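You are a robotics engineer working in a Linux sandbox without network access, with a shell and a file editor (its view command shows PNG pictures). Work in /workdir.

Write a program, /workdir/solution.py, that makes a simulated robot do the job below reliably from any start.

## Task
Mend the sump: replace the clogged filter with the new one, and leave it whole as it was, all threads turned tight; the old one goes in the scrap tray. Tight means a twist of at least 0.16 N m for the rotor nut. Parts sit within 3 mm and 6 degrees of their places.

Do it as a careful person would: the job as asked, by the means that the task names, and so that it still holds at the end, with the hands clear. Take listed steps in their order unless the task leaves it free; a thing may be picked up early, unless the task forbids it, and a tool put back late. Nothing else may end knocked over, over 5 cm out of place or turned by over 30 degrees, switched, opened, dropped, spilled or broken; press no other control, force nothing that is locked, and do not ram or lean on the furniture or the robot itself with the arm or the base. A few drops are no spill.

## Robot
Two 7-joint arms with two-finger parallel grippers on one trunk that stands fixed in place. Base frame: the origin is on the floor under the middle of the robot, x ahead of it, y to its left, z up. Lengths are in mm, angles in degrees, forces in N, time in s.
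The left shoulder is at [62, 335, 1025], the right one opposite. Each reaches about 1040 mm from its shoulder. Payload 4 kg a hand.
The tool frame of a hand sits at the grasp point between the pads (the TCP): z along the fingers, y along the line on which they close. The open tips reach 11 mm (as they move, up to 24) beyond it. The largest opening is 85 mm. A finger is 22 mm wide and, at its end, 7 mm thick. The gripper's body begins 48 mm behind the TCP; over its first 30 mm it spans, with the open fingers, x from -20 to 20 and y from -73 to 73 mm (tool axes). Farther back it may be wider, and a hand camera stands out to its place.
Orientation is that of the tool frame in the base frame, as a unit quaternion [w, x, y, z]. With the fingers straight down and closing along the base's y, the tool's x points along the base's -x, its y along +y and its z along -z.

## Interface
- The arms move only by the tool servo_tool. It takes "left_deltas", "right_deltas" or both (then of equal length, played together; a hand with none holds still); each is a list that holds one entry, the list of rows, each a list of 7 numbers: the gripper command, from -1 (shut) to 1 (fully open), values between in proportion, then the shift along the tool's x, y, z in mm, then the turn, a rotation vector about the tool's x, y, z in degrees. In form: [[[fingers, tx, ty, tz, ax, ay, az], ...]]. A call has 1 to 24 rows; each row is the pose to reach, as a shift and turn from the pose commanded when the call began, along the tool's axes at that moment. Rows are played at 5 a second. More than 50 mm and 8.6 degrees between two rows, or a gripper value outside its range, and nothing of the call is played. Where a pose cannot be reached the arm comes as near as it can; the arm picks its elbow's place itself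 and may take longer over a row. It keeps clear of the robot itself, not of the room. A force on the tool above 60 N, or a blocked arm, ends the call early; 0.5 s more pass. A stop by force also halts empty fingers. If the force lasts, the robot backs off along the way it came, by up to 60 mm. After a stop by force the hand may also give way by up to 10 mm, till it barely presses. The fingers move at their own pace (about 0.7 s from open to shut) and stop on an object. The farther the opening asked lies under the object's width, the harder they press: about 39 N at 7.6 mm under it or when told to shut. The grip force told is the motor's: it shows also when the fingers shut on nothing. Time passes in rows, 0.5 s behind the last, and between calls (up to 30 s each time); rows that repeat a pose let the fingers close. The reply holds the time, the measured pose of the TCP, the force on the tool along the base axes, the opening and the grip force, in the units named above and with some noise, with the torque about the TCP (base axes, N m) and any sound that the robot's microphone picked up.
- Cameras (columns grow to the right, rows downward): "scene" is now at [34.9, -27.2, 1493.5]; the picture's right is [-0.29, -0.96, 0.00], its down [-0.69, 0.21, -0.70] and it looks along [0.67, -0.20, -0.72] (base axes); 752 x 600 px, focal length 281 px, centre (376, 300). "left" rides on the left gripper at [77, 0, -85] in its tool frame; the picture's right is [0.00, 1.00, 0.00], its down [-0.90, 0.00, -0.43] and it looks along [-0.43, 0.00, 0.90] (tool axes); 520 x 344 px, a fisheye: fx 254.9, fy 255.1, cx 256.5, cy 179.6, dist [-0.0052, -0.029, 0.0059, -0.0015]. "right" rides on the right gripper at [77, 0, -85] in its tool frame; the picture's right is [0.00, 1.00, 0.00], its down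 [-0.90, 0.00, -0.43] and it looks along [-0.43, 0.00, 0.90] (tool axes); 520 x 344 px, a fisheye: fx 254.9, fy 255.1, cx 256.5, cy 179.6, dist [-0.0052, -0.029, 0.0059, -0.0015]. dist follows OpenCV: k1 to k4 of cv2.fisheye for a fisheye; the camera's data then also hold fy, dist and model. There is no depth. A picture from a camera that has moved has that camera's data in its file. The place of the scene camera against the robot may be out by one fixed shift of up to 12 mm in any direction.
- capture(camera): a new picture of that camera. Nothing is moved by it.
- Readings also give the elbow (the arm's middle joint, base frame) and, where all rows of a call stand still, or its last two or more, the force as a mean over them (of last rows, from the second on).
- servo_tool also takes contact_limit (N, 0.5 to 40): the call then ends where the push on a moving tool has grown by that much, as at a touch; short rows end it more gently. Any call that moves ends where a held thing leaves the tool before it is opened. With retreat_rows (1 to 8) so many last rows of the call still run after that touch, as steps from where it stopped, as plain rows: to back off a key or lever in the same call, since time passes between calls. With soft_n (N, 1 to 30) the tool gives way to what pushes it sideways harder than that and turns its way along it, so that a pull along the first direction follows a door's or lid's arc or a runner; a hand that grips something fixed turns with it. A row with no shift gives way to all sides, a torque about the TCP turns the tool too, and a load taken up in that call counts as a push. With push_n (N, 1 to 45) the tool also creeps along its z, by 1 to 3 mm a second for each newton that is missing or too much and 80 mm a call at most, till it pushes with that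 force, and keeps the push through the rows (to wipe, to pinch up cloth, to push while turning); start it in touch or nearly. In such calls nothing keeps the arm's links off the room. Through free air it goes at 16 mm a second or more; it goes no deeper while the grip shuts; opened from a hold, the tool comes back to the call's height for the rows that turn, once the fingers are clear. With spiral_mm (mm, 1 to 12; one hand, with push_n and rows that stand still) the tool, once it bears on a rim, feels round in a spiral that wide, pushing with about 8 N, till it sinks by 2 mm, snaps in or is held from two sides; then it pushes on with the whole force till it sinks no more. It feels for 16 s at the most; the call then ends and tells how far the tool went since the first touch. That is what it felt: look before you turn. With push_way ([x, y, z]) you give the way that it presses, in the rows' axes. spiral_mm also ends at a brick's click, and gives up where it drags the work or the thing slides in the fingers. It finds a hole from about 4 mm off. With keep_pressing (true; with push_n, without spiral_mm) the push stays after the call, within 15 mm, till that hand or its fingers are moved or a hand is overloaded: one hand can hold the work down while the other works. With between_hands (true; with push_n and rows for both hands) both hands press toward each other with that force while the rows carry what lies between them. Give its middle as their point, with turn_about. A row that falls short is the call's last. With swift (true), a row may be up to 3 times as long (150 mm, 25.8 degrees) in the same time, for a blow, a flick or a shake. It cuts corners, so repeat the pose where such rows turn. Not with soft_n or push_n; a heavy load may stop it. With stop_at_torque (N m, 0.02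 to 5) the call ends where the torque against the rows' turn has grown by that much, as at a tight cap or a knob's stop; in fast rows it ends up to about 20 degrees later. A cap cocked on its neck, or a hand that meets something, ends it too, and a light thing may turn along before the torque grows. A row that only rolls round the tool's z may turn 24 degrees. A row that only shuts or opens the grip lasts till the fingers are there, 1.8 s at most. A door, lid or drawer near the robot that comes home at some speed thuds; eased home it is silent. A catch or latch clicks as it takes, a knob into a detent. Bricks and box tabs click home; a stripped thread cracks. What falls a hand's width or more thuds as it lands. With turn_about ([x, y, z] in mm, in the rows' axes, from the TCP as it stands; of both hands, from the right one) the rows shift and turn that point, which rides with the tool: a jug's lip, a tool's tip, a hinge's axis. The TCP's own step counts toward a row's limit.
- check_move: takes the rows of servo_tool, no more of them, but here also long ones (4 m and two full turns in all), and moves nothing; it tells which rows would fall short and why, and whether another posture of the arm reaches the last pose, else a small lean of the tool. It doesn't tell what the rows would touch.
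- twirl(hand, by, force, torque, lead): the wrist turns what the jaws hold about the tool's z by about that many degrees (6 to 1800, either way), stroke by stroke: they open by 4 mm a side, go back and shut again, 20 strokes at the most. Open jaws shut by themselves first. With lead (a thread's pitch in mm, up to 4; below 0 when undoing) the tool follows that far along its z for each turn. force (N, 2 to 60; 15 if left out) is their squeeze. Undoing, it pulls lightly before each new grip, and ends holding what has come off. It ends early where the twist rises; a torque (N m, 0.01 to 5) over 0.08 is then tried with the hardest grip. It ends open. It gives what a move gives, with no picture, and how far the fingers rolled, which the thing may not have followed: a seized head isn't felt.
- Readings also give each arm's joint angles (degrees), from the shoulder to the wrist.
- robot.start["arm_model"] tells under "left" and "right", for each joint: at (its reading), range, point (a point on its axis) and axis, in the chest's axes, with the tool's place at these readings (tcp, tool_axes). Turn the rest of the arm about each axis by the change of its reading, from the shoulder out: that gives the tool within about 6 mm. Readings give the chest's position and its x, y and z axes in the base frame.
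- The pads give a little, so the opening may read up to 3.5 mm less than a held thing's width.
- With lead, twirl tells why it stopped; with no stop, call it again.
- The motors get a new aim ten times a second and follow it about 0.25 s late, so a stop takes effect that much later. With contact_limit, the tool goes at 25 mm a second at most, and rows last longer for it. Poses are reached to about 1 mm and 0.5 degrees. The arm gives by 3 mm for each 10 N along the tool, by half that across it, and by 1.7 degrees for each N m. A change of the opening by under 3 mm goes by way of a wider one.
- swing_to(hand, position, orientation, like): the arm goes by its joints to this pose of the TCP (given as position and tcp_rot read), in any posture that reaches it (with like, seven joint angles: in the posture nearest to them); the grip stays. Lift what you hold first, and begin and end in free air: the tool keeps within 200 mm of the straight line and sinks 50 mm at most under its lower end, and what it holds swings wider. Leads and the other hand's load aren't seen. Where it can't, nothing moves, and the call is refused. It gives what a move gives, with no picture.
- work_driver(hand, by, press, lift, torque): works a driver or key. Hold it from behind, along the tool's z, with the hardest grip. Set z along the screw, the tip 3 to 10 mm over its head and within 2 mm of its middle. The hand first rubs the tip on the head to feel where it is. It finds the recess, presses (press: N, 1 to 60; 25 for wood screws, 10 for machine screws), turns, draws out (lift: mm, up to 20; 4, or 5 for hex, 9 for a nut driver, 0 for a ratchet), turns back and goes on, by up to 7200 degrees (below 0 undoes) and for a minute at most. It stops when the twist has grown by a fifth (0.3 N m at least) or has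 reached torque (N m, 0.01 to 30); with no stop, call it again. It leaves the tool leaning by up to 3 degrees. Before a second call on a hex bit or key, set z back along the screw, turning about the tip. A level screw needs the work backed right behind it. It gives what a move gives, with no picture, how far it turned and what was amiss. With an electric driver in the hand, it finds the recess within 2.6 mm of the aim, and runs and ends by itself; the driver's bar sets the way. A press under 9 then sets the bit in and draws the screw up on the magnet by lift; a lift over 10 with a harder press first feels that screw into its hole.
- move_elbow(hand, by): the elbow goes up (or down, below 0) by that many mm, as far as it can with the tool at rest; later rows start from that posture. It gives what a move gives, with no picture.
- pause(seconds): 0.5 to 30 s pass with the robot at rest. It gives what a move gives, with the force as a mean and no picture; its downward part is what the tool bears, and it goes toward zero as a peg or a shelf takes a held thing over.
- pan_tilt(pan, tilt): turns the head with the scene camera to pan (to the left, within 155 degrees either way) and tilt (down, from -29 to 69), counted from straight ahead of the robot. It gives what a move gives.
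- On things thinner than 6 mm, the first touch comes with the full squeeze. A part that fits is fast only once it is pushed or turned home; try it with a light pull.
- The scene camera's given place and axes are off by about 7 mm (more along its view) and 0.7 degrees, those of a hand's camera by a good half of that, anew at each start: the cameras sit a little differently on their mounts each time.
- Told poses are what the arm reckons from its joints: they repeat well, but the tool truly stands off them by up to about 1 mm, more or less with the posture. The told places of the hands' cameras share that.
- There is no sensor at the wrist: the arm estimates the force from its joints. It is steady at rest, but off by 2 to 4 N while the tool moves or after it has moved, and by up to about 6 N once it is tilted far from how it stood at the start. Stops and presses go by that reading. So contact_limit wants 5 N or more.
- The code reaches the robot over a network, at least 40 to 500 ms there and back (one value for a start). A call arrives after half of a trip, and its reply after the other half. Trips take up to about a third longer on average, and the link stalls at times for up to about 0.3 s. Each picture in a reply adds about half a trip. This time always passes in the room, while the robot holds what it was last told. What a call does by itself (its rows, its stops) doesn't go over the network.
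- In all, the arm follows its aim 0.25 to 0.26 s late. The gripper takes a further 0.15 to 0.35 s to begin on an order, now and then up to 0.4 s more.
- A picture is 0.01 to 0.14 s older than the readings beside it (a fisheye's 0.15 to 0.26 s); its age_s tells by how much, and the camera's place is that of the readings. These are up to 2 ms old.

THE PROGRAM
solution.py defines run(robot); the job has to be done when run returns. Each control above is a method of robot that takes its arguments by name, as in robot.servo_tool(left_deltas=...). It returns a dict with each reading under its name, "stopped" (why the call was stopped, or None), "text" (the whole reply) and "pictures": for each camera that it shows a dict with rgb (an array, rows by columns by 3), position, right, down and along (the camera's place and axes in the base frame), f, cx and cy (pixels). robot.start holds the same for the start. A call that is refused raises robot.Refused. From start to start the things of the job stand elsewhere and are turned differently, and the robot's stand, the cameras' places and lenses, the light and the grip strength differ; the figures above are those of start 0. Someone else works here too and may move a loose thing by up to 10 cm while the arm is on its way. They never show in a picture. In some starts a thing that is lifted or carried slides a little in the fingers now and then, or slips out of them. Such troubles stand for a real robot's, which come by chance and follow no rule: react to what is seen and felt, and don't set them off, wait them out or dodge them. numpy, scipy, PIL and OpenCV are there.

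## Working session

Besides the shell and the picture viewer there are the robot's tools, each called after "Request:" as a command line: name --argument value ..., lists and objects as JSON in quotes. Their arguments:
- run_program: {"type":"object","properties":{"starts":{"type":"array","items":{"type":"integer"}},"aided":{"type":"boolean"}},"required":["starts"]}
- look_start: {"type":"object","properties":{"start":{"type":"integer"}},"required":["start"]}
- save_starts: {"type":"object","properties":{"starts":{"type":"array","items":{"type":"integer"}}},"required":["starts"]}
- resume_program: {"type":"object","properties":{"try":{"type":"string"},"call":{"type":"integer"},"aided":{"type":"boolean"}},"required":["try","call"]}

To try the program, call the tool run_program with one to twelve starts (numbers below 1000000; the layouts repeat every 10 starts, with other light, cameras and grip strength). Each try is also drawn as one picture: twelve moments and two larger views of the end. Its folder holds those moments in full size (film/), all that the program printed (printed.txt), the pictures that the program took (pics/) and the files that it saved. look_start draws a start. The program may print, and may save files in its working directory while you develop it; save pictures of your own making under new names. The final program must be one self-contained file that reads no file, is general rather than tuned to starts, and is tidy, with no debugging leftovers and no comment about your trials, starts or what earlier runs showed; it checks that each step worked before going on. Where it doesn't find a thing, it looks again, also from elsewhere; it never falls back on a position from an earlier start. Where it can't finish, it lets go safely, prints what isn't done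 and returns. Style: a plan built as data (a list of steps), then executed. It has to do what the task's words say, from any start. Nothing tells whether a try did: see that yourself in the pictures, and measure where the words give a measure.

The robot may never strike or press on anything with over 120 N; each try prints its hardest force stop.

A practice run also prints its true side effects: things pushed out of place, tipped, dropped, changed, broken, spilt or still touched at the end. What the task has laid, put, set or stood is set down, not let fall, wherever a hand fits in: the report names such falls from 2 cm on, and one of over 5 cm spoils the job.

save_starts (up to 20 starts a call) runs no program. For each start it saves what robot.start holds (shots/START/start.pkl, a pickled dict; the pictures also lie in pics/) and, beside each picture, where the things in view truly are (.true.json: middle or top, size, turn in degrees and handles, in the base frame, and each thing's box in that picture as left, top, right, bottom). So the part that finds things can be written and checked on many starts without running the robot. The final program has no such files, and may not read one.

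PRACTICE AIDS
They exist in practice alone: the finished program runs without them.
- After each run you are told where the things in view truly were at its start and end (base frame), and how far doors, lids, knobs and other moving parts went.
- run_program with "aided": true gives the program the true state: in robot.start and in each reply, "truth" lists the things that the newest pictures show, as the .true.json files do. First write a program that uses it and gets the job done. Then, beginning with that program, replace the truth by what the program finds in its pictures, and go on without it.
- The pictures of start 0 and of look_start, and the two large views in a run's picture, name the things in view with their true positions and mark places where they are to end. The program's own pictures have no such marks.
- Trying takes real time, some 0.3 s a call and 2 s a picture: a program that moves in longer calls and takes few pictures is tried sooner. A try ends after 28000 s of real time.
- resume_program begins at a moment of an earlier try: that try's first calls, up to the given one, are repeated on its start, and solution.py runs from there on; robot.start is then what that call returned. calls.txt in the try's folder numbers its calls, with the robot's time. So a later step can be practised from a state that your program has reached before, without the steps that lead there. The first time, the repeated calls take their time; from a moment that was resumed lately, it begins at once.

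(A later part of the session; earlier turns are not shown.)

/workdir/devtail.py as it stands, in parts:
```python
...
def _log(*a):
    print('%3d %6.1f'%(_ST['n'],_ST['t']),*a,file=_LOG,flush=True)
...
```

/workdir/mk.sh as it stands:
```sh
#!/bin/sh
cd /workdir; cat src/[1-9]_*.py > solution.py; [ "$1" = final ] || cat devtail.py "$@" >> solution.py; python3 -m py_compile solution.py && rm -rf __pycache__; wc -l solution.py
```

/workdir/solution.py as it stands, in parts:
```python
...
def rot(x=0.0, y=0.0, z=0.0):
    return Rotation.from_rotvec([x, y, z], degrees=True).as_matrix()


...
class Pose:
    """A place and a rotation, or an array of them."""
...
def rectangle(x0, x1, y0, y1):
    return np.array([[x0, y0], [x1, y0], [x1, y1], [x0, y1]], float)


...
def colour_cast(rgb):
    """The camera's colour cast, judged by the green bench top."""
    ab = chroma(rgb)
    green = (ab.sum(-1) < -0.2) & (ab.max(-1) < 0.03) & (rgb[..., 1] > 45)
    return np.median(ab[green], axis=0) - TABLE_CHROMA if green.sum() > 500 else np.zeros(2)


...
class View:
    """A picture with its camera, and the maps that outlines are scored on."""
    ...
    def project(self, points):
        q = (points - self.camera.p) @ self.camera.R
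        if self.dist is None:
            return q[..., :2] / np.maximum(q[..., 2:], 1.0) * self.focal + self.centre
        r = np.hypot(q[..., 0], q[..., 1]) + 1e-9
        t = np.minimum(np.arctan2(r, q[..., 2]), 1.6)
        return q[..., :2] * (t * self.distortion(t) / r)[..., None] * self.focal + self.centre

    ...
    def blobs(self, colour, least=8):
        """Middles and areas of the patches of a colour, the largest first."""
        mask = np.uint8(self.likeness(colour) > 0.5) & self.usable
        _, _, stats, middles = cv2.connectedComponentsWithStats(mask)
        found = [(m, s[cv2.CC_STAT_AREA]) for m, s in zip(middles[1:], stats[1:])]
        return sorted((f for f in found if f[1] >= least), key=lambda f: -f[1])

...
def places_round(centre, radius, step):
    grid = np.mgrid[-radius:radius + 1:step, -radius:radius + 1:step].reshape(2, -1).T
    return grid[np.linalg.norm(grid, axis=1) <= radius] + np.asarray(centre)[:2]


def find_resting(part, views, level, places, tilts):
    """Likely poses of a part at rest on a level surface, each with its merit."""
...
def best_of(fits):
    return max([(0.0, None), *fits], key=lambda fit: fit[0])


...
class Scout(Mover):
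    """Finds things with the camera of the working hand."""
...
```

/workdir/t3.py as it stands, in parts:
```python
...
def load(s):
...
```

Request:
run_program --starts '[44,45,46,47,48,49,50,51,52,53,54,55]'

```text
start 44: the program ran to its end; ended at 1007 s after 264 calls; force stops 0; side effects: none; picture: runs/026_start44/film.png
truly, at the start (base frame, mm): filter middle [589.0, -6.0, 771.0], turned 44.0 degrees; flat strainer middle [668.0, -205.0, 819.0], turned -90.0 degrees; blue basket middle [668.0, -160.0, 802.0], turned -90.0 degrees; spray rotor middle [668.0, -250.0, 853.0], turned -90.0 degrees; rotor nut middle [668.0, -250.0, 874.0], turned -90.0 degrees; scrap tray top [830.0, -567.0, 744.0], turned -103.0 degrees
truly, at the end (base frame, mm): filter middle [668.0, -161.0, 777.0], turned 57.0 degrees; flat strainer middle [669.0, -205.0, 819.0], turned -90.0 degrees; blue basket middle [668.0, -160.0, 802.0], turned -90.0 degrees; spray rotor middle [668.0, -250.0, 853.0], turned -90.0 degrees; rotor nut middle [668.0, -250.0, 874.0], turned -98.0 degrees; clogged filter middle [833.0, -567.0, 775.0], turned -163.0 degrees; scrap tray top [831.0, -567.0, 744.0], turned -103.0 degrees
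The filter is replaced and the sump is whole again.

start 45: the program ran to its end; ended at 972 s after 264 calls; force stops 0; side effects: none; picture: runs/026_start45/film.png
truly, at the start (base frame, mm): filter middle [725.0, 26.0, 771.0], turned 98.0 degrees; flat strainer middle [668.0, -255.0, 819.0], turned -90.0 degrees; blue basket middle [668.0, -210.0, 802.0], turned -90.0 degrees; spray rotor middle [668.0, -300.0, 853.0], turned -90.0 degrees; rotor nut middle [668.0, -300.0, 874.0], turned -90.0 degrees; scrap tray top [702.0, -744.0, 744.0], turned -106.0 degrees
truly, at the end (base frame, mm): filter middle [668.0, -210.0, 777.0], turned 115.0 degrees; flat strainer middle [669.0, -255.0, 819.0], turned -90.0 degrees; blue basket middle [668.0, -210.0, 802.0], turned -89.0 degrees; spray rotor middle [669.0, -299.0, 853.0], turned -90.0 degrees; rotor nut middle [668.0, -300.0, 874.0], turned -127.0 degrees; clogged filter middle [705.0, -745.0, 775.0], turned -162.0 degrees; scrap tray top [703.0, -745.0, 744.0], turned -106.0 degrees
The filter is replaced and the sump is whole again.

start 46: the program ran to its end; ended at 1130 s after 310 calls; force stops 0; side effects: none; picture: runs/026_start46/film.png
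truly, at the start (base frame, mm): filter middle [715.0, -42.0, 771.0], turned -14.0 degrees; flat strainer middle [668.0, -205.0, 819.0], turned -90.0 degrees; blue basket middle [668.0, -160.0, 802.0], turned -90.0 degrees; spray rotor middle [668.0, -250.0, 853.0], turned -90.0 degrees; rotor nut middle [668.0, -250.0, 874.0], turned -90.0 degrees; scrap tray top [773.0, -703.0, 744.0], turned -87.0 degrees
truly, at the end (base frame, mm): filter middle [668.0, -161.0, 777.0], turned 7.0 degrees; flat strainer middle [669.0, -206.0, 819.0], turned -90.0 degrees; blue basket middle [669.0, -161.0, 802.0], turned -90.0 degrees; spray rotor middle [668.0, -250.0, 853.0], turned -90.0 degrees; rotor nut middle [668.0, -250.0, 874.0], turned -98.0 degrees; clogged filter middle [764.0, -777.0, 775.0], turned -164.0 degrees; scrap tray top [763.0, -776.0, 744.0], turned -94.0 degrees
flat strainer: it slipped out of the fingers
clogged filter: it slipped out of the fingers
The filter is replaced and the sump is whole again.

start 47: the program ran to its end; ended at 987 s after 269 calls; force stops 0; side effects: none; picture: runs/026_start47/film.png
truly, at the start (base frame, mm): filter middle [627.0, 149.0, 771.0], turned -123.0 degrees; flat strainer middle [718.0, -155.0, 819.0], turned -90.0 degrees; blue basket middle [718.0, -110.0, 802.0], turned -90.0 degrees; spray rotor middle [718.0, -200.0, 853.0], turned -90.0 degrees; rotor nut middle [718.0, -200.0, 874.0], turned -90.0 degrees; scrap tray top [680.0, -504.0, 744.0], turned -125.0 degrees
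truly, at the end (base frame, mm): filter middle [717.0, -110.0, 777.0], turned -105.0 degrees; flat strainer middle [718.0, -155.0, 819.0], turned -90.0 degrees; blue basket middle [719.0, -110.0, 802.0], turned -90.0 degrees; spray rotor middle [718.0, -200.0, 853.0], turned -92.0 degrees; rotor nut middle [718.0, -200.0, 874.0], turned -168.0 degrees; clogged filter middle [680.0, -504.0, 775.0], turned -159.0 degrees; scrap tray top [682.0, -505.0, 744.0], turned -125.0 degrees
flat strainer: it slipped out of the fingers
The filter is replaced and the sump is whole again.

start 48: the program ran to its end; ended at 956 s after 262 calls; force stops 0; side effects: none; picture: runs/026_start48/film.png
truly, at the start (base frame, mm): filter middle [645.0, 25.0, 771.0], turned -160.0 degrees; flat strainer middle [668.0, -205.0, 819.0], turned -90.0 degrees; blue basket middle [668.0, -160.0, 802.0], turned -90.0 degrees; spray rotor middle [668.0, -250.0, 853.0], turned -90.0 degrees; rotor nut middle [668.0, -250.0, 874.0], turned -90.0 degrees; scrap tray top [731.0, -549.0, 744.0], turned -70.0 degrees
truly, at the end (base frame, mm): filter middle [668.0, -160.0, 777.0], turned -146.0 degrees; flat strainer middle [669.0, -206.0, 819.0], turned -90.0 degrees; blue basket middle [668.0, -161.0, 802.0], turned -90.0 degrees; spray rotor middle [668.0, -250.0, 853.0], turned -89.0 degrees; rotor nut middle [668.0, -250.0, 874.0], turned -112.0 degrees; clogged filter middle [733.0, -550.0, 775.0], turned -160.0 degrees; scrap tray top [732.0, -549.0, 744.0], turned -70.0 degrees
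The filter is replaced and the sump is whole again.

start 49: the program ran to its end; ended at 951 s after 255 calls; force stops 0; side effects: none; picture: runs/026_start49/film.png
truly, at the start (base frame, mm): filter middle [606.0, -31.0, 771.0], turned 163.0 degrees; flat strainer middle [668.0, -205.0, 819.0], turned -90.0 degrees; blue basket middle [668.0, -160.0, 802.0], turned -90.0 degrees; spray rotor middle [668.0, -250.0, 853.0], turned -90.0 degrees; rotor nut middle [668.0, -250.0, 874.0], turned -90.0 degrees; scrap tray top [729.0, -598.0, 744.0], turned -76.0 degrees
truly, at the end (base frame, mm): filter middle [668.0, -159.0, 777.0], turned 179.0 degrees; flat strainer middle [668.0, -204.0, 819.0], turned -90.0 degrees; blue basket middle [669.0, -159.0, 802.0], turned -89.0 degrees; spray rotor middle [668.0, -249.0, 853.0], turned -89.0 degrees; rotor nut middle [668.0, -250.0, 874.0], turned -112.0 degrees; clogged filter middle [728.0, -600.0, 775.0], turned -152.0 degrees; scrap tray top [729.0, -599.0, 744.0], turned -76.0 degrees
The filter is replaced and the sump is whole again.

start 50: the program ran to its end; ended at 1031 s after 258 calls; force stops 0; side effects: none; picture: runs/026_start50/film.png
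truly, at the start (base frame, mm): filter middle [727.0, -19.0, 771.0], turned 126.0 degrees; flat strainer middle [668.0, -205.0, 819.0], turned -90.0 degrees; blue basket middle [668.0, -160.0, 802.0], turned -90.0 degrees; spray rotor middle [668.0, -250.0, 853.0], turned -90.0 degrees; rotor nut middle [668.0, -250.0, 874.0], turned -90.0 degrees; scrap tray top [710.0, -558.0, 744.0], turned -113.0 degrees
truly, at the end (base frame, mm): filter middle [669.0, -160.0, 777.0], turned 162.0 degrees; flat strainer middle [669.0, -205.0, 819.0], turned -90.0 degrees; blue basket middle [670.0, -160.0, 802.0], turned -89.0 degrees; spray rotor middle [669.0, -250.0, 853.0], turned -90.0 degrees; rotor nut middle [668.0, -250.0, 874.0], turned -112.0 degrees; clogged filter middle [709.0, -559.0, 775.0], turned -158.0 degrees; scrap tray top [711.0, -558.0, 744.0], turned -113.0 degrees
The filter is replaced and the sump is whole again.

start 51: the program ran to its end; ended at 960 s after 282 calls; force stops 0; side effects: none; picture: runs/026_start51/film.png
truly, at the start (base frame, mm): filter middle [833.0, -105.0, 771.0], turned 54.0 degrees; flat strainer middle [668.0, -155.0, 819.0], turned -90.0 degrees; blue basket middle [668.0, -110.0, 802.0], turned -90.0 degrees; spray rotor middle [668.0, -200.0, 853.0], turned -90.0 degrees; rotor nut middle [668.0, -200.0, 874.0], turned -90.0 degrees; scrap tray top [681.0, -485.0, 744.0], turned -67.0 degrees
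truly, at the end (base frame, mm): filter middle [668.0, -110.0, 777.0], turned 83.0 degrees; flat strainer middle [668.0, -155.0, 819.0], turned -90.0 degrees; blue basket middle [667.0, -109.0, 802.0], turned -86.0 degrees; spray rotor middle [668.0, -200.0, 853.0], turned -90.0 degrees; rotor nut middle [668.0, -200.0, 874.0], turned -98.0 degrees; clogged filter middle [681.0, -487.0, 775.0], turned -161.0 degrees; scrap tray top [682.0, -486.0, 744.0], turned -67.0 degrees
The filter is replaced and the sump is whole again.

start 52: the program ran to its end; ended at 967 s after 272 calls; force stops 0; side effects: none; picture: runs/026_start52/film.png
truly, at the start (base frame, mm): filter middle [682.0, 130.0, 771.0], turned 28.0 degrees; flat strainer middle [668.0, -155.0, 819.0], turned -90.0 degrees; blue basket middle [668.0, -110.0, 802.0], turned -90.0 degrees; spray rotor middle [668.0, -200.0, 853.0], turned -90.0 degrees; rotor nut middle [668.0, -200.0, 874.0], turned -90.0 degrees; scrap tray top [857.0, -569.0, 744.0], turned -89.0 degrees
truly, at the end (base frame, mm): filter middle [668.0, -109.0, 777.0], turned 36.0 degrees; flat strainer middle [668.0, -154.0, 819.0], turned -90.0 degrees; blue basket middle [669.0, -109.0, 802.0], turned -89.0 degrees; spray rotor middle [668.0, -199.0, 853.0], turned -90.0 degrees; rotor nut middle [668.0, -200.0, 874.0], turned -98.0 degrees; clogged filter middle [860.0, -570.0, 775.0], turned -155.0 degrees; scrap tray top [858.0, -570.0, 744.0], turned -89.0 degrees
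The filter is replaced and the sump is whole again.

start 53: the program ran to its end; ended at 1096 s after 272 calls; force stops 0; side effects: none; picture: runs/026_start53/film.png
truly, at the start (base frame, mm): filter middle [804.0, -56.0, 771.0], turned -150.0 degrees; flat strainer middle [668.0, -105.0, 819.0], turned -90.0 degrees; blue basket middle [668.0, -60.0, 802.0], turned -90.0 degrees; spray rotor middle [668.0, -150.0, 853.0], turned -90.0 degrees; rotor nut middle [668.0, -150.0, 874.0], turned -90.0 degrees; scrap tray top [664.0, -609.0, 744.0], turned -114.0 degrees; scrap tray middle [664.0, -609.0, 757.0], turned -114.0 degrees
truly, at the end (base frame, mm): filter middle [669.0, -60.0, 777.0], turned -124.0 degrees; flat strainer middle [669.0, -105.0, 819.0], turned -90.0 degrees; blue basket middle [670.0, -59.0, 802.0], turned -87.0 degrees; spray rotor middle [669.0, -150.0, 853.0], turned -90.0 degrees; rotor nut middle [668.0, -150.0, 874.0], turned -98.0 degrees; clogged filter middle [664.0, -609.0, 775.0], turned -153.0 degrees; scrap tray top [666.0, -610.0, 744.0], turned -114.0 degrees
The filter is replaced and the sump is whole again.

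start 54: the program ran to its end; ended at 942 s after 262 calls; force stops 0; side effects: none; picture: runs/026_start54/film.png
truly, at the start (base frame, mm): filter middle [589.0, -6.0, 771.0], turned 44.0 degrees; flat strainer middle [668.0, -205.0, 819.0], turned -90.0 degrees; blue basket middle [668.0, -160.0, 802.0], turned -90.0 degrees; spray rotor middle [668.0, -250.0, 853.0], turned -90.0 degrees; rotor nut middle [668.0, -250.0, 874.0], turned -90.0 degrees; scrap tray top [830.0, -567.0, 744.0], turned -103.0 degrees
truly, at the end (base frame, mm): filter middle [667.0, -159.0, 777.0], turned 58.0 degrees; flat strainer middle [668.0, -204.0, 819.0], turned -90.0 degrees; blue basket middle [669.0, -160.0, 802.0], turned -90.0 degrees; spray rotor middle [668.0, -250.0, 853.0], turned -90.0 degrees; rotor nut middle [668.0, -250.0, 874.0], turned -110.0 degrees; clogged filter middle [832.0, -568.0, 775.0], turned -163.0 degrees; scrap tray top [830.0, -567.0, 744.0], turned -103.0 degrees
The filter is replaced and the sump is whole again.

start 55: the program ran to its end; ended at 933 s after 262 calls; force stops 0; side effects: none; picture: runs/026_start55/film.png
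truly, at the start (base frame, mm): filter middle [725.0, 25.0, 771.0], turned 98.0 degrees; flat strainer middle [668.0, -255.0, 819.0], turned -90.0 degrees; blue basket middle [668.0, -210.0, 802.0], turned -90.0 degrees; spray rotor middle [668.0, -300.0, 853.0], turned -90.0 degrees; rotor nut middle [668.0, -300.0, 874.0], turned -90.0 degrees; scrap tray top [702.0, -744.0, 744.0], turned -106.0 degrees
truly, at the end (base frame, mm): filter middle [669.0, -211.0, 777.0], turned 115.0 degrees; flat strainer middle [669.0, -255.0, 819.0], turned -90.0 degrees; blue basket middle [669.0, -210.0, 802.0], turned -86.0 degrees; spray rotor middle [668.0, -301.0, 853.0], turned -90.0 degrees; rotor nut middle [668.0, -300.0, 874.0], turned -98.0 degrees; clogged filter middle [701.0, -745.0, 775.0], turned -177.0 degrees; scrap tray top [702.0, -745.0, 744.0], turned -106.0 degrees
The filter is replaced and the sump is whole again.
```

View /workdir/runs/026_start46/film.png

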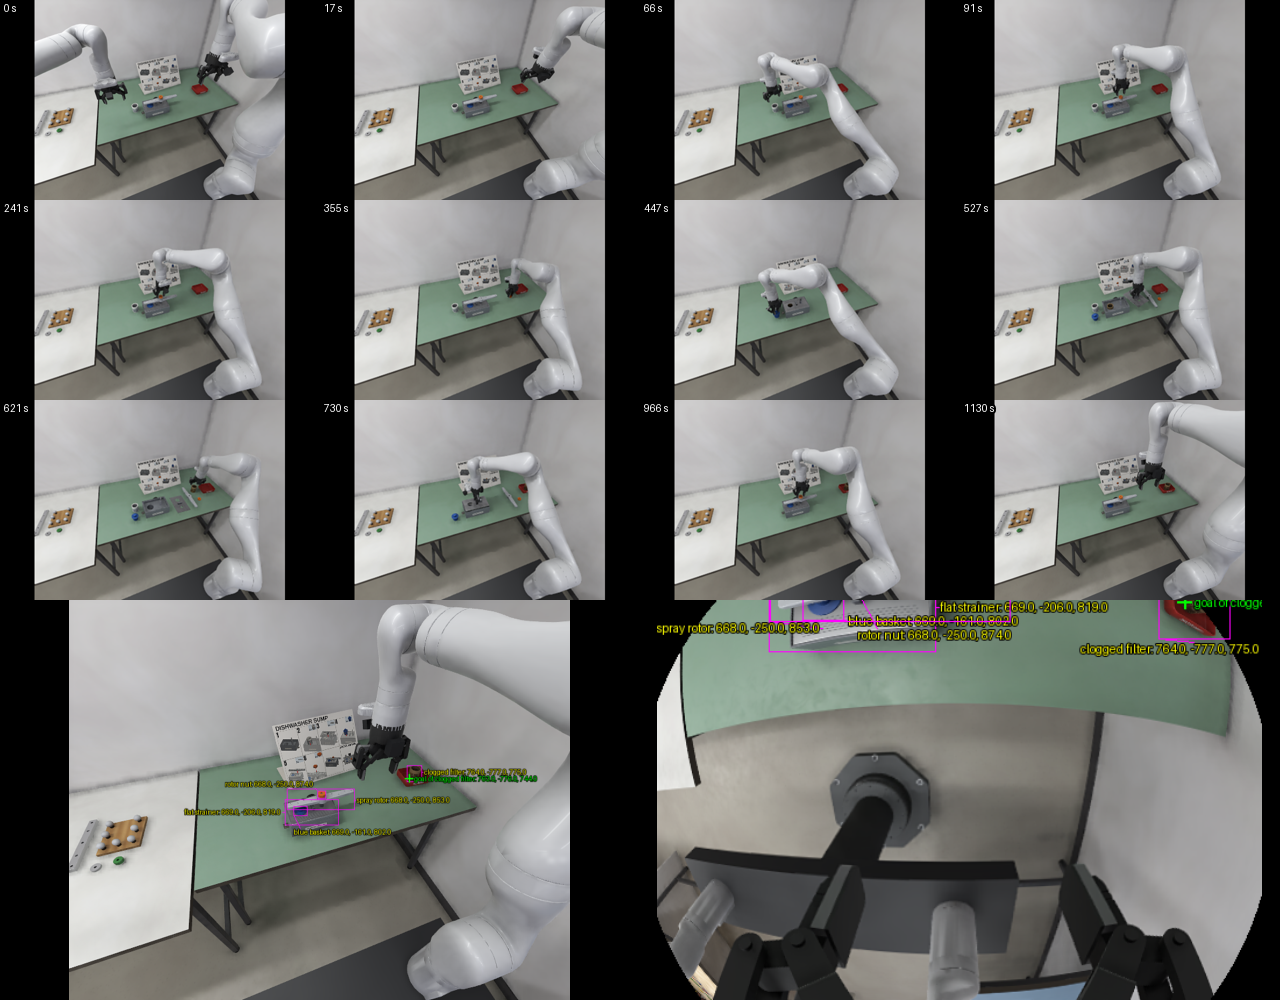

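```bash
cd /workdir && python - <<'E'
from PIL import Image, ImageDraw
import glob, json
fs=sorted(glob.glob('runs/026_start46/pics/*_right.png'))
print(len(fs))
for f in fs:
    j=json.load(open(f[:-4]+'.json')); print(f.split('/')[-1][:3], [round(v) for v in j['position']], end=' | ')
E
```

```text
74
000 [354, -428, 1234] | 006 [480, -472, 1242] | 008 [732, -191, 1152] | 011 [672, -283, 1035] | 013 [602, -297, 1017] | 016 [651, -209, 1053] | 018 [570, -147, 1018] | 021 [639, -134, 1035] | 023 [731, -192, 1025] | 026 [763, -19, 991] | 030 [791, -714, 982] | 033 [746, -241, 1088] | 035 [744, -240, 1022] | 055 [736, -264, 866] | 058 [811, -380, 867] | 061 [778, -543, 868] | 063 [719, -664, 867] | 068 [721, -665, 900] | 072 [744, -240, 1066] | 074 [667, -173, 997] | 083 [747, -353, 870] | 085 [790, -550, 870] | 091 [789, -555, 898] | 095 [741, -140, 1016] | 097 [743, -139, 968] | 109 [689, 14, 906] | 114 [688, 12, 938] | 116 [743, -188, 1033] | 118 [667, -133, 964] | 127 [743, -190, 1097] | 129 [667, -129, 1096] | 133 [697, -277, 1097] | 136 [668, -134, 964] | 145 [740, -430, 869] | 151 [737, -431, 900] | 154 [741, -138, 990] | 156 [675, -148, 965] | 169 [845, -109, 931] | 171 [891, -239, 929] | 174 [873, -377, 928] | 179 [782, -707, 1017] | 181 [763, -610, 997] | 184 [692, -746, 998] | 187 [793, -639, 958] | 195 [789, -795, 936] | 199 [777, -785, 956] | 203 [764, -22, 993] | 205 [766, -19, 946] | 214 [712, -115, 959] | 222 [708, -120, 948] | 225 [745, -442, 965] | 228 [738, -431, 895] | 236 [668, -132, 997] | 245 [668, -134, 969] | 247 [690, 12, 983] | 249 [690, 14, 936] | 259 [742, -141, 971] | 267 [741, -140, 966] | 270 [785, -576, 964] | 273 [791, -552, 894] | 280 [755, -378, 870] | 284 [667, -174, 997] | 290 [666, -174, 992] | 293 [744, -241, 1078] | 295 [722, -661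, 963] | 298 [723, -660, 899] | 306 [822, -580, 866] | 308 [849, -446, 866] | 312 [742, -231, 999] | 320 [742, -230, 1028] | 322 [744, -240, 1028] | 337 [628, -316, 1025] | 339 [745, -240, 1066] | 342 [760, -775, 1004] | 
```

```bash
cd /workdir && python - <<'E'
from PIL import Image, ImageDraw
import glob, json, numpy as np
import importlib.util
sp=importlib.util.spec_from_file_location('sol','solution.py'); S=importlib.util.module_from_spec(sp); sp.loader.exec_module(S)
fs=sorted(glob.glob('runs/026_start46/pics/*_right.png'))
cast=S.colour_cast(np.asarray(Image.open(fs[0]).convert('RGB')))
for f in fs:
    j=json.load(open(f[:-4]+'.json')); j['rgb']=np.asarray(Image.open(f).convert('RGB'))
    v=S.View(j,cast); b=v.blobs('red',300)
    if b:
        sc,p=S.best_of(S.find_resting(S.TRAY,[v],740.0,S.places_round((770,-740),110,8),[0]))
        if p is not None and sc>0.5: print(f.split('/')[-1][:3], 'camera',np.round(j['position']),'tray',p.p[:2].round(),'merit %.2f'%sc)
pick=['030','063','068','091','151','169','171','174','179','181','184','187']
ims=[Image.open(f'runs/026_start46/pics/{p}_right.png').convert('RGB') for p in pick]
W,H=ims[0].size
sheet=Image.new('RGB',(W*3,H*4))
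for i,(im,p) in enumerate(zip(ims,pick)):
    ImageDraw.Draw(im).text((5,5),p,fill=(255,255,0))
    sheet.paste(im,((i%3)*W,(i//3)*H))
sheet.save('/tmp/tray_sheet.png')
E
rm -rf __pycache__
```

```text
006 camera [ 480. -472. 1242.] tray [ 768. -706.] merit 0.66
008 camera [ 732. -191. 1152.] tray [ 774. -697.] merit 0.98
016 camera [ 651. -209. 1053.] tray [ 769. -658.] merit 0.74
023 camera [ 731. -192. 1025.] tray [ 782. -642.] merit 0.56
030 camera [ 791. -714.  982.] tray [ 771. -705.] merit 1.01
033 camera [ 746. -241. 1088.] tray [ 774. -698.] merit 0.87
035 camera [ 744. -240. 1022.] tray [ 782. -648.] merit 0.61
061 camera [ 778. -543.  868.] tray [ 772. -708.] merit 0.69
068 camera [ 721. -665.  900.] tray [ 779. -695.] merit 0.51
072 camera [ 744. -240. 1066.] tray [ 773. -697.] merit 0.68
083 camera [ 747. -353.  870.] tray [ 795. -697.] merit 0.69
085 camera [ 790. -550.  870.] tray [ 771. -708.] merit 0.69
091 camera [ 789. -555.  898.] tray [ 771. -708.] merit 0.81
116 camera [ 743. -188. 1033.] tray [ 773. -653.] merit 0.62
127 camera [ 743. -190. 1097.] tray [ 774. -703.] merit 1.00
129 camera [ 667. -129. 1096.] tray [ 773. -702.] merit 0.87
179 camera [ 782. -707. 1017.] tray [ 761. -778.] merit 0.99
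181 camera [ 763. -610.  997.] tray [ 764. -777.] merit 1.05
184 camera [ 692. -746.  998.] tray [ 762. -774.] merit 0.95
187 camera [ 793. -639.  958.] tray [ 761. -777.] merit 1.03
199 camera [ 777. -785.  956.] tray [ 761. -778.] merit 0.88
270 camera [ 785. -576.  964.] tray [ 772. -771.] merit 0.71
273 camera [ 791. -552.  894.] tray [ 772. -769.] merit 0.61
293 camera [ 744. -241. 1078.] tray [ 767. -732.] merit 0.74
295 camera [ 722. -661.  963.] tray [ 760. -777.] merit 0.55
320 camera [ 742. -230. 1028.] tray [ 775. -769.] merit 0.65
339 camera [ 745. -240. 1066.] tray [ 767. -731.] merit 0.71
342 camera [ 760. -775. 1004.] tray [ 761. -778.] merit 0.97
```

View /tmp/tray_sheet.png

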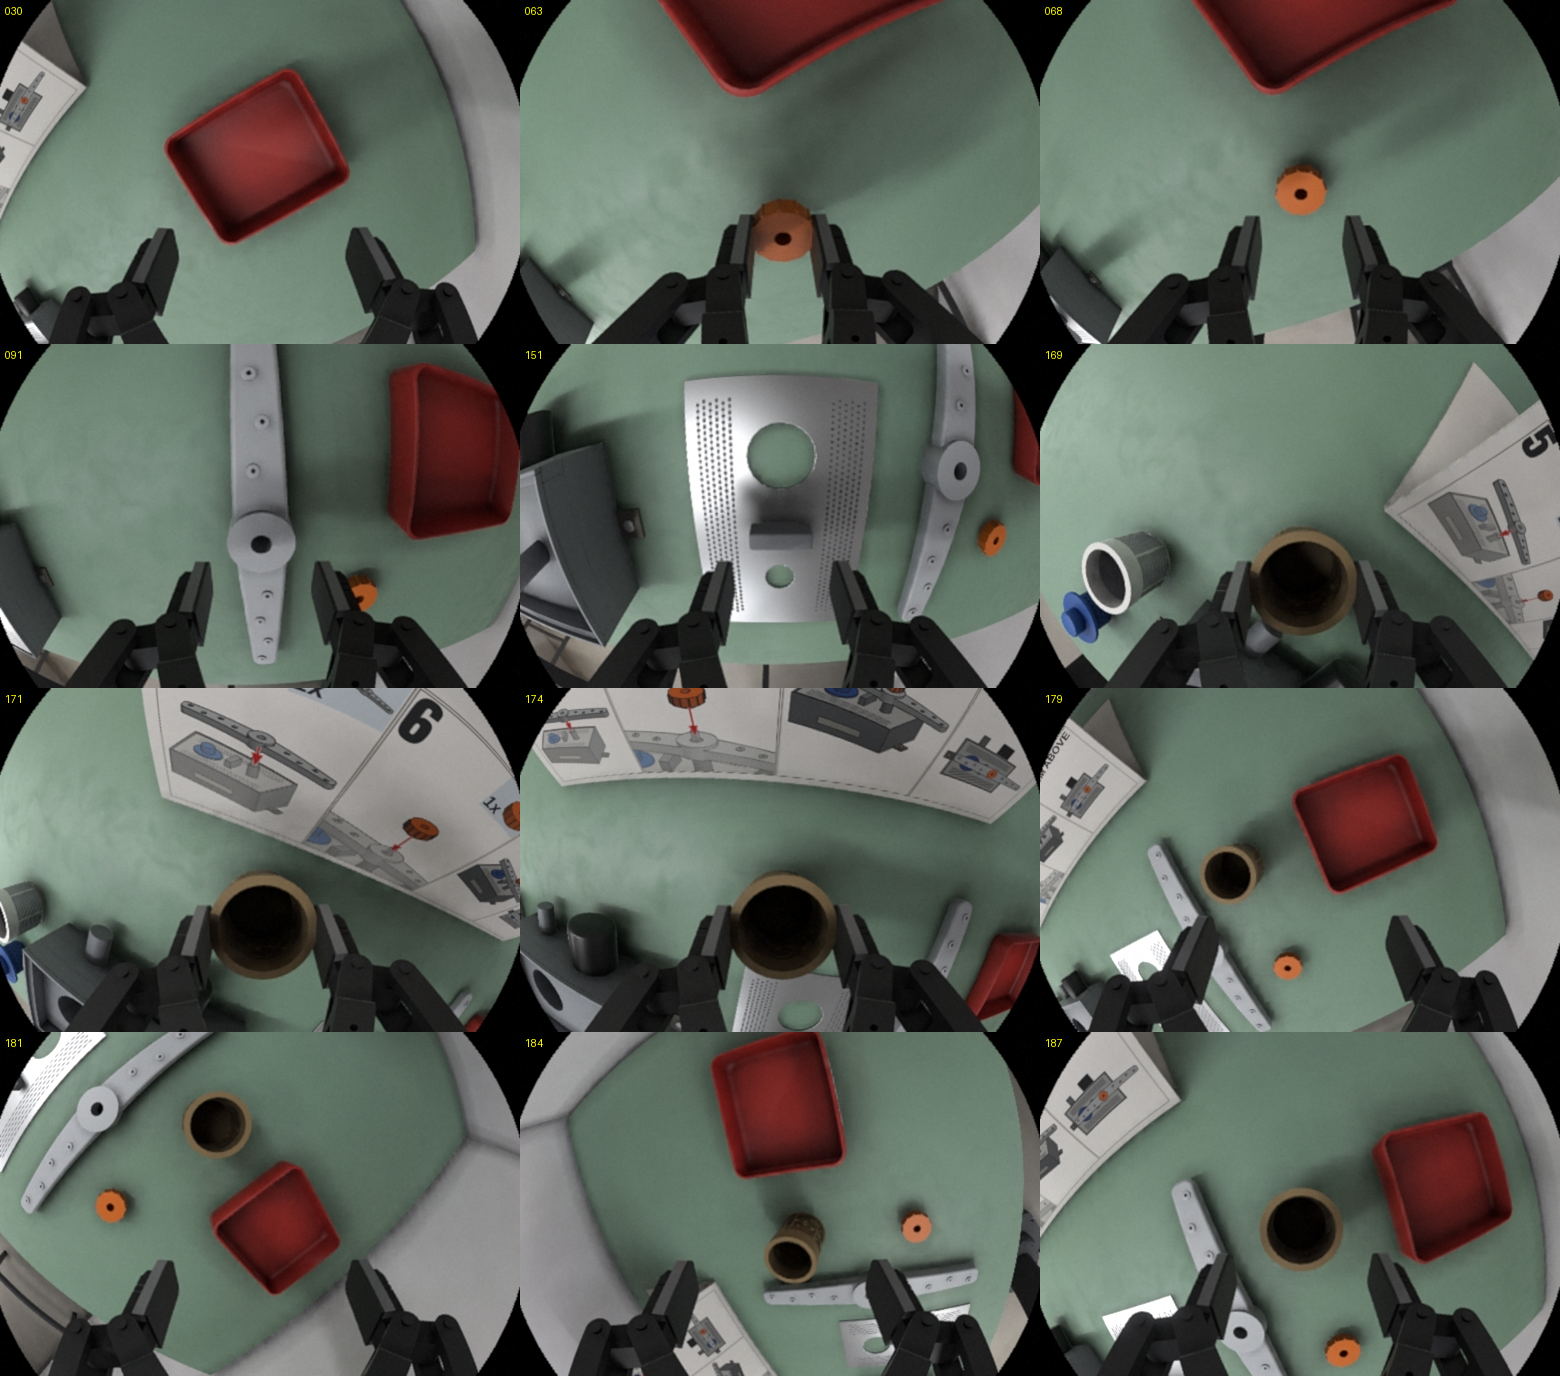

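```bash
cd /workdir && python - <<'E'
from PIL import Image, ImageDraw
import glob, json, numpy as np
import importlib.util
sp=importlib.util.spec_from_file_location('sol','solution.py'); S=importlib.util.module_from_spec(sp); sp.loader.exec_module(S)
fs=sorted(glob.glob('runs/026_start46/pics/*_right.png'))
cast=S.colour_cast(np.asarray(Image.open(fs[0]).convert('RGB')))
pick=['133','145','151','171','174','179']
sheet=Image.new('RGB',(520*3,344*2))
for i,p in enumerate(pick):
    f=f'runs/026_start46/pics/{p}_right.png'
    j=json.load(open(f[:-4]+'.json')); im=Image.open(f).convert('RGB'); j['rgb']=np.asarray(im); v=S.View(j,cast); d=ImageDraw.Draw(im)
    for pose,c in ((S.Pose((773,-703,740),S.rot(z=-87)),(255,255,0)),(S.Pose((763,-776,740),S.rot(z=-94)),(0,255,255))):
        pts=np.concatenate([np.linspace([*a,35],[*b,35],12) for a,b in zip(S.rectangle(-65,65,-55,55),np.roll(S.rectangle(-65,65,-55,55),-1,0))])
        for x,y in v.project(pose(pts)): d.ellipse([x-1,y-1,x+1,y+1],fill=c)
    d.text((5,5),p,fill=(255,255,0)); sheet.paste(im,((i%3)*520,(i//3)*344))
    if p=='179':
        sc,q=S.best_of(S.find_resting(S.OLD_FILTER,[v],740.0,S.places_round((790,-650),80,6),[0])); print('filter',q.p.round(),sc)
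sheet.save('/tmp/tray2.png')
E
rm -rf __pycache__; sed -n 135,160p runs/026_start46/calls.txt; ls runs/026_start46/film; for p in 169 171 174 179; do python -c "
import json;j=json.load(open('runs/026_start46/pics/${p}_right.json'));print({k:j[k] for k in j if k in ('time_s','position','along')})"; done
```

```text
filter [ 778. -636.  740.] 0.9553601935813276
135 553.5 s servo_tool
136 554.8 s servo_tool
137 556.0 s servo_tool
138 558.7 s servo_tool
139 559.9 s servo_tool
140 561.1 s servo_tool
141 563.1 s servo_tool
142 566.4 s servo_tool
143 568.3 s servo_tool
144 573.9 s servo_tool
145 575.0 s servo_tool
146 575.3 s capture
147 580.1 s servo_tool
148 580.5 s capture
149 585.3 s servo_tool
150 585.6 s capture
151 592.2 s servo_tool
152 596.1 s servo_tool
153 598.5 s servo_tool
154 600.6 s servo_tool
155 600.9 s capture
156 606.4 s servo_tool
157 606.8 s capture
158 613.7 s servo_tool
159 614.8 s servo_tool
160 615.1 s capture
00_0s.png
01_17s.png
02_66s.png
03_91s.png
04_241s.png
05_355s.png
06_447s.png
07_527s.png
08_621s.png
09_730s.png
10_966s.png
11_1130s.png
{'position': [845.4, -108.6, 931.0], 'along': [-0.083, -0.0591, -0.9948]}
{'position': [890.9, -238.6, 928.6], 'along': [-0.1272, -0.0546, -0.9904]}
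{'position': [872.8, -376.9, 928.0], 'along': [-0.1497, -0.0327, -0.9882]}
{'position': [781.5, -706.7, 1017.0], 'along': [-0.1152, 0.0609, -0.9915]}
```

View /tmp/tray2.png

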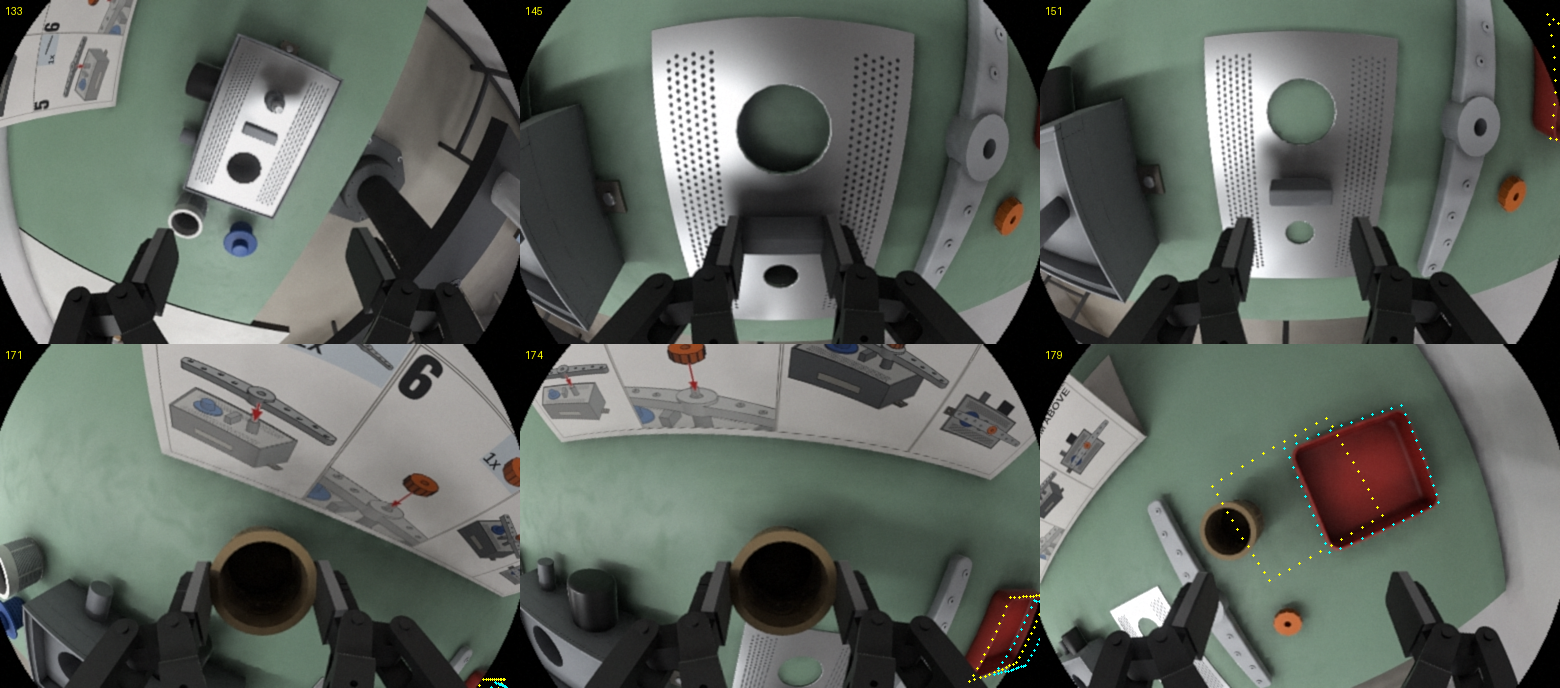

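```bash
cd /workdir && cp solution.py solution_026.py && cp -r src src_026 && cat > exp_tray.py <<'E'

_snap0 = Scout.snap
def _snap1(j, *a):
    v = _snap0(j, *a)
    for t in _ST['truth'] or []:
        if t['name'] == 'scrap tray':
            _log('TRAYTRUE', t.get('top') or t.get('centre'), t['yaw']); break
    return v
Scout.snap = _snap1
E
./mk.sh exp_tray.py
```

```text
2067 solution.py
```

Request:
run_program --starts '[46,38,43,42,47,40]' --aided true

```text
start 46: the program ran to its end; ended at 1108 s after 314 calls; force stops 0; side effects: none; picture: runs/027_start46/film.png
truly, at the start (base frame, mm): filter middle [715.0, -42.0, 771.0], turned -14.0 degrees; flat strainer middle [668.0, -205.0, 819.0], turned -90.0 degrees; blue basket middle [668.0, -160.0, 802.0], turned -90.0 degrees; spray rotor middle [668.0, -250.0, 853.0], turned -90.0 degrees; rotor nut middle [668.0, -250.0, 874.0], turned -90.0 degrees; scrap tray top [773.0, -703.0, 744.0], turned -87.0 degrees
truly, at the end (base frame, mm): filter middle [668.0, -161.0, 777.0], turned 10.0 degrees; flat strainer middle [669.0, -206.0, 819.0], turned -90.0 degrees; blue basket middle [669.0, -160.0, 802.0], turned -85.0 degrees; spray rotor middle [668.0, -250.0, 853.0], turned -91.0 degrees; rotor nut middle [668.0, -250.0, 874.0], turned -97.0 degrees; clogged filter middle [775.0, -704.0, 775.0], turned -178.0 degrees; scrap tray top [775.0, -703.0, 744.0], turned -87.0 degrees
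flat strainer: it slipped out of the fingers
blue basket: it slipped out of the fingers
The filter is replaced and the sump is whole again.

start 38: the program ran to its end; ended at 984 s after 258 calls; force stops 0; side effects: none; picture: runs/027_start38/film.png
truly, at the start (base frame, mm): filter middle [645.0, 25.0, 771.0], turned -160.0 degrees; flat strainer middle [668.0, -205.0, 819.0], turned -90.0 degrees; blue basket middle [668.0, -160.0, 802.0], turned -90.0 degrees; spray rotor middle [668.0, -250.0, 853.0], turned -90.0 degrees; rotor nut middle [668.0, -250.0, 874.0], turned -90.0 degrees; scrap tray top [731.0, -549.0, 744.0], turned -70.0 degrees
truly, at the end (base frame, mm): filter middle [668.0, -160.0, 777.0], turned -146.0 degrees; flat strainer middle [668.0, -204.0, 819.0], turned -90.0 degrees; blue basket middle [668.0, -160.0, 802.0], turned -90.0 degrees; spray rotor middle [668.0, -250.0, 853.0], turned -90.0 degrees; rotor nut middle [668.0, -250.0, 874.0], turned -113.0 degrees; clogged filter middle [730.0, -549.0, 775.0], turned -162.0 degrees; scrap tray top [733.0, -549.0, 744.0], turned -70.0 degrees
The filter is replaced and the sump is whole again.

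start 43: the program ran to its end; ended at 1029 s after 265 calls; force stops 0; side effects: none; picture: runs/027_start43/film.png
truly, at the start (base frame, mm): filter middle [804.0, -56.0, 771.0], turned -150.0 degrees; flat strainer middle [668.0, -105.0, 819.0], turned -90.0 degrees; blue basket middle [668.0, -60.0, 802.0], turned -90.0 degrees; spray rotor middle [668.0, -150.0, 853.0], turned -90.0 degrees; rotor nut middle [668.0, -150.0, 874.0], turned -90.0 degrees; scrap tray top [664.0, -609.0, 744.0], turned -114.0 degrees
truly, at the end (base frame, mm): filter middle [669.0, -60.0, 777.0], turned -125.0 degrees; flat strainer middle [669.0, -104.0, 819.0], turned -90.0 degrees; blue basket middle [668.0, -60.0, 802.0], turned -90.0 degrees; spray rotor middle [669.0, -150.0, 853.0], turned -90.0 degrees; rotor nut middle [668.0, -150.0, 874.0], turned -98.0 degrees; clogged filter middle [663.0, -609.0, 775.0], turned -153.0 degrees; scrap tray top [664.0, -609.0, 744.0], turned -114.0 degrees
The filter is replaced and the sump is whole again.

start 42: the program ran to its end; ended at 1267 s after 353 calls; force stops 0; side effects: none; picture: runs/027_start42/film.png
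truly, at the start (base frame, mm): filter middle [682.0, 130.0, 771.0], turned 28.0 degrees; flat strainer middle [668.0, -155.0, 819.0], turned -90.0 degrees; blue basket middle [668.0, -110.0, 802.0], turned -90.0 degrees; spray rotor middle [668.0, -200.0, 853.0], turned -90.0 degrees; rotor nut middle [668.0, -200.0, 874.0], turned -90.0 degrees; scrap tray top [857.0, -569.0, 744.0], turned -89.0 degrees
truly, at the end (base frame, mm): filter middle [668.0, -109.0, 777.0], turned 36.0 degrees; flat strainer middle [668.0, -154.0, 819.0], turned -90.0 degrees; blue basket middle [669.0, -109.0, 802.0], turned -89.0 degrees; spray rotor middle [668.0, -200.0, 853.0], turned -90.0 degrees; rotor nut middle [668.0, -200.0, 874.0], turned -98.0 degrees; clogged filter middle [860.0, -571.0, 775.0], turned -143.0 degrees; scrap tray top [858.0, -570.0, 744.0], turned -89.0 degrees
clogged filter: it slipped out of the fingers
The filter is replaced and the sump is whole again.

start 47: the program ran to its end; ended at 931 s after 247 calls; force stops 0; side effects: none; picture: runs/027_start47/film.png
truly, at the start (base frame, mm): filter middle [627.0, 149.0, 771.0], turned -123.0 degrees; flat strainer middle [718.0, -155.0, 819.0], turned -90.0 degrees; blue basket middle [718.0, -110.0, 802.0], turned -90.0 degrees; spray rotor middle [718.0, -200.0, 853.0], turned -90.0 degrees; rotor nut middle [718.0, -200.0, 874.0], turned -90.0 degrees; scrap tray top [680.0, -504.0, 744.0], turned -125.0 degrees
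truly, at the end (base frame, mm): filter middle [718.0, -110.0, 777.0], turned -118.0 degrees; flat strainer middle [719.0, -155.0, 819.0], turned -90.0 degrees; blue basket middle [718.0, -109.0, 802.0], turned -91.0 degrees; spray rotor middle [719.0, -200.0, 853.0], turned -90.0 degrees; rotor nut middle [718.0, -200.0, 874.0], turned -168.0 degrees; clogged filter middle [679.0, -504.0, 775.0], turned -158.0 degrees; scrap tray top [683.0, -505.0, 744.0], turned -125.0 degrees
The filter is replaced and the sump is whole again.

start 40: the program ran to its end; ended at 955 s after 270 calls; force stops 0; side effects: none; picture: runs/027_start40/film.png
truly, at the start (base frame, mm): filter middle [727.0, -19.0, 771.0], turned 126.0 degrees; flat strainer middle [668.0, -205.0, 819.0], turned -90.0 degrees; blue basket middle [668.0, -160.0, 802.0], turned -90.0 degrees; spray rotor middle [668.0, -250.0, 853.0], turned -90.0 degrees; rotor nut middle [668.0, -250.0, 874.0], turned -90.0 degrees; scrap tray top [710.0, -558.0, 744.0], turned -113.0 degrees
truly, at the end (base frame, mm): filter middle [668.0, -159.0, 777.0], turned 149.0 degrees; flat strainer middle [669.0, -204.0, 819.0], turned -90.0 degrees; blue basket middle [668.0, -161.0, 802.0], turned -90.0 degrees; spray rotor middle [669.0, -250.0, 853.0], turned -90.0 degrees; rotor nut middle [668.0, -250.0, 874.0], turned -112.0 degrees; clogged filter middle [713.0, -561.0, 775.0], turned -159.0 degrees; scrap tray top [711.0, -558.0, 744.0], turned -113.0 degrees
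The filter is replaced and the sump is whole again.
```

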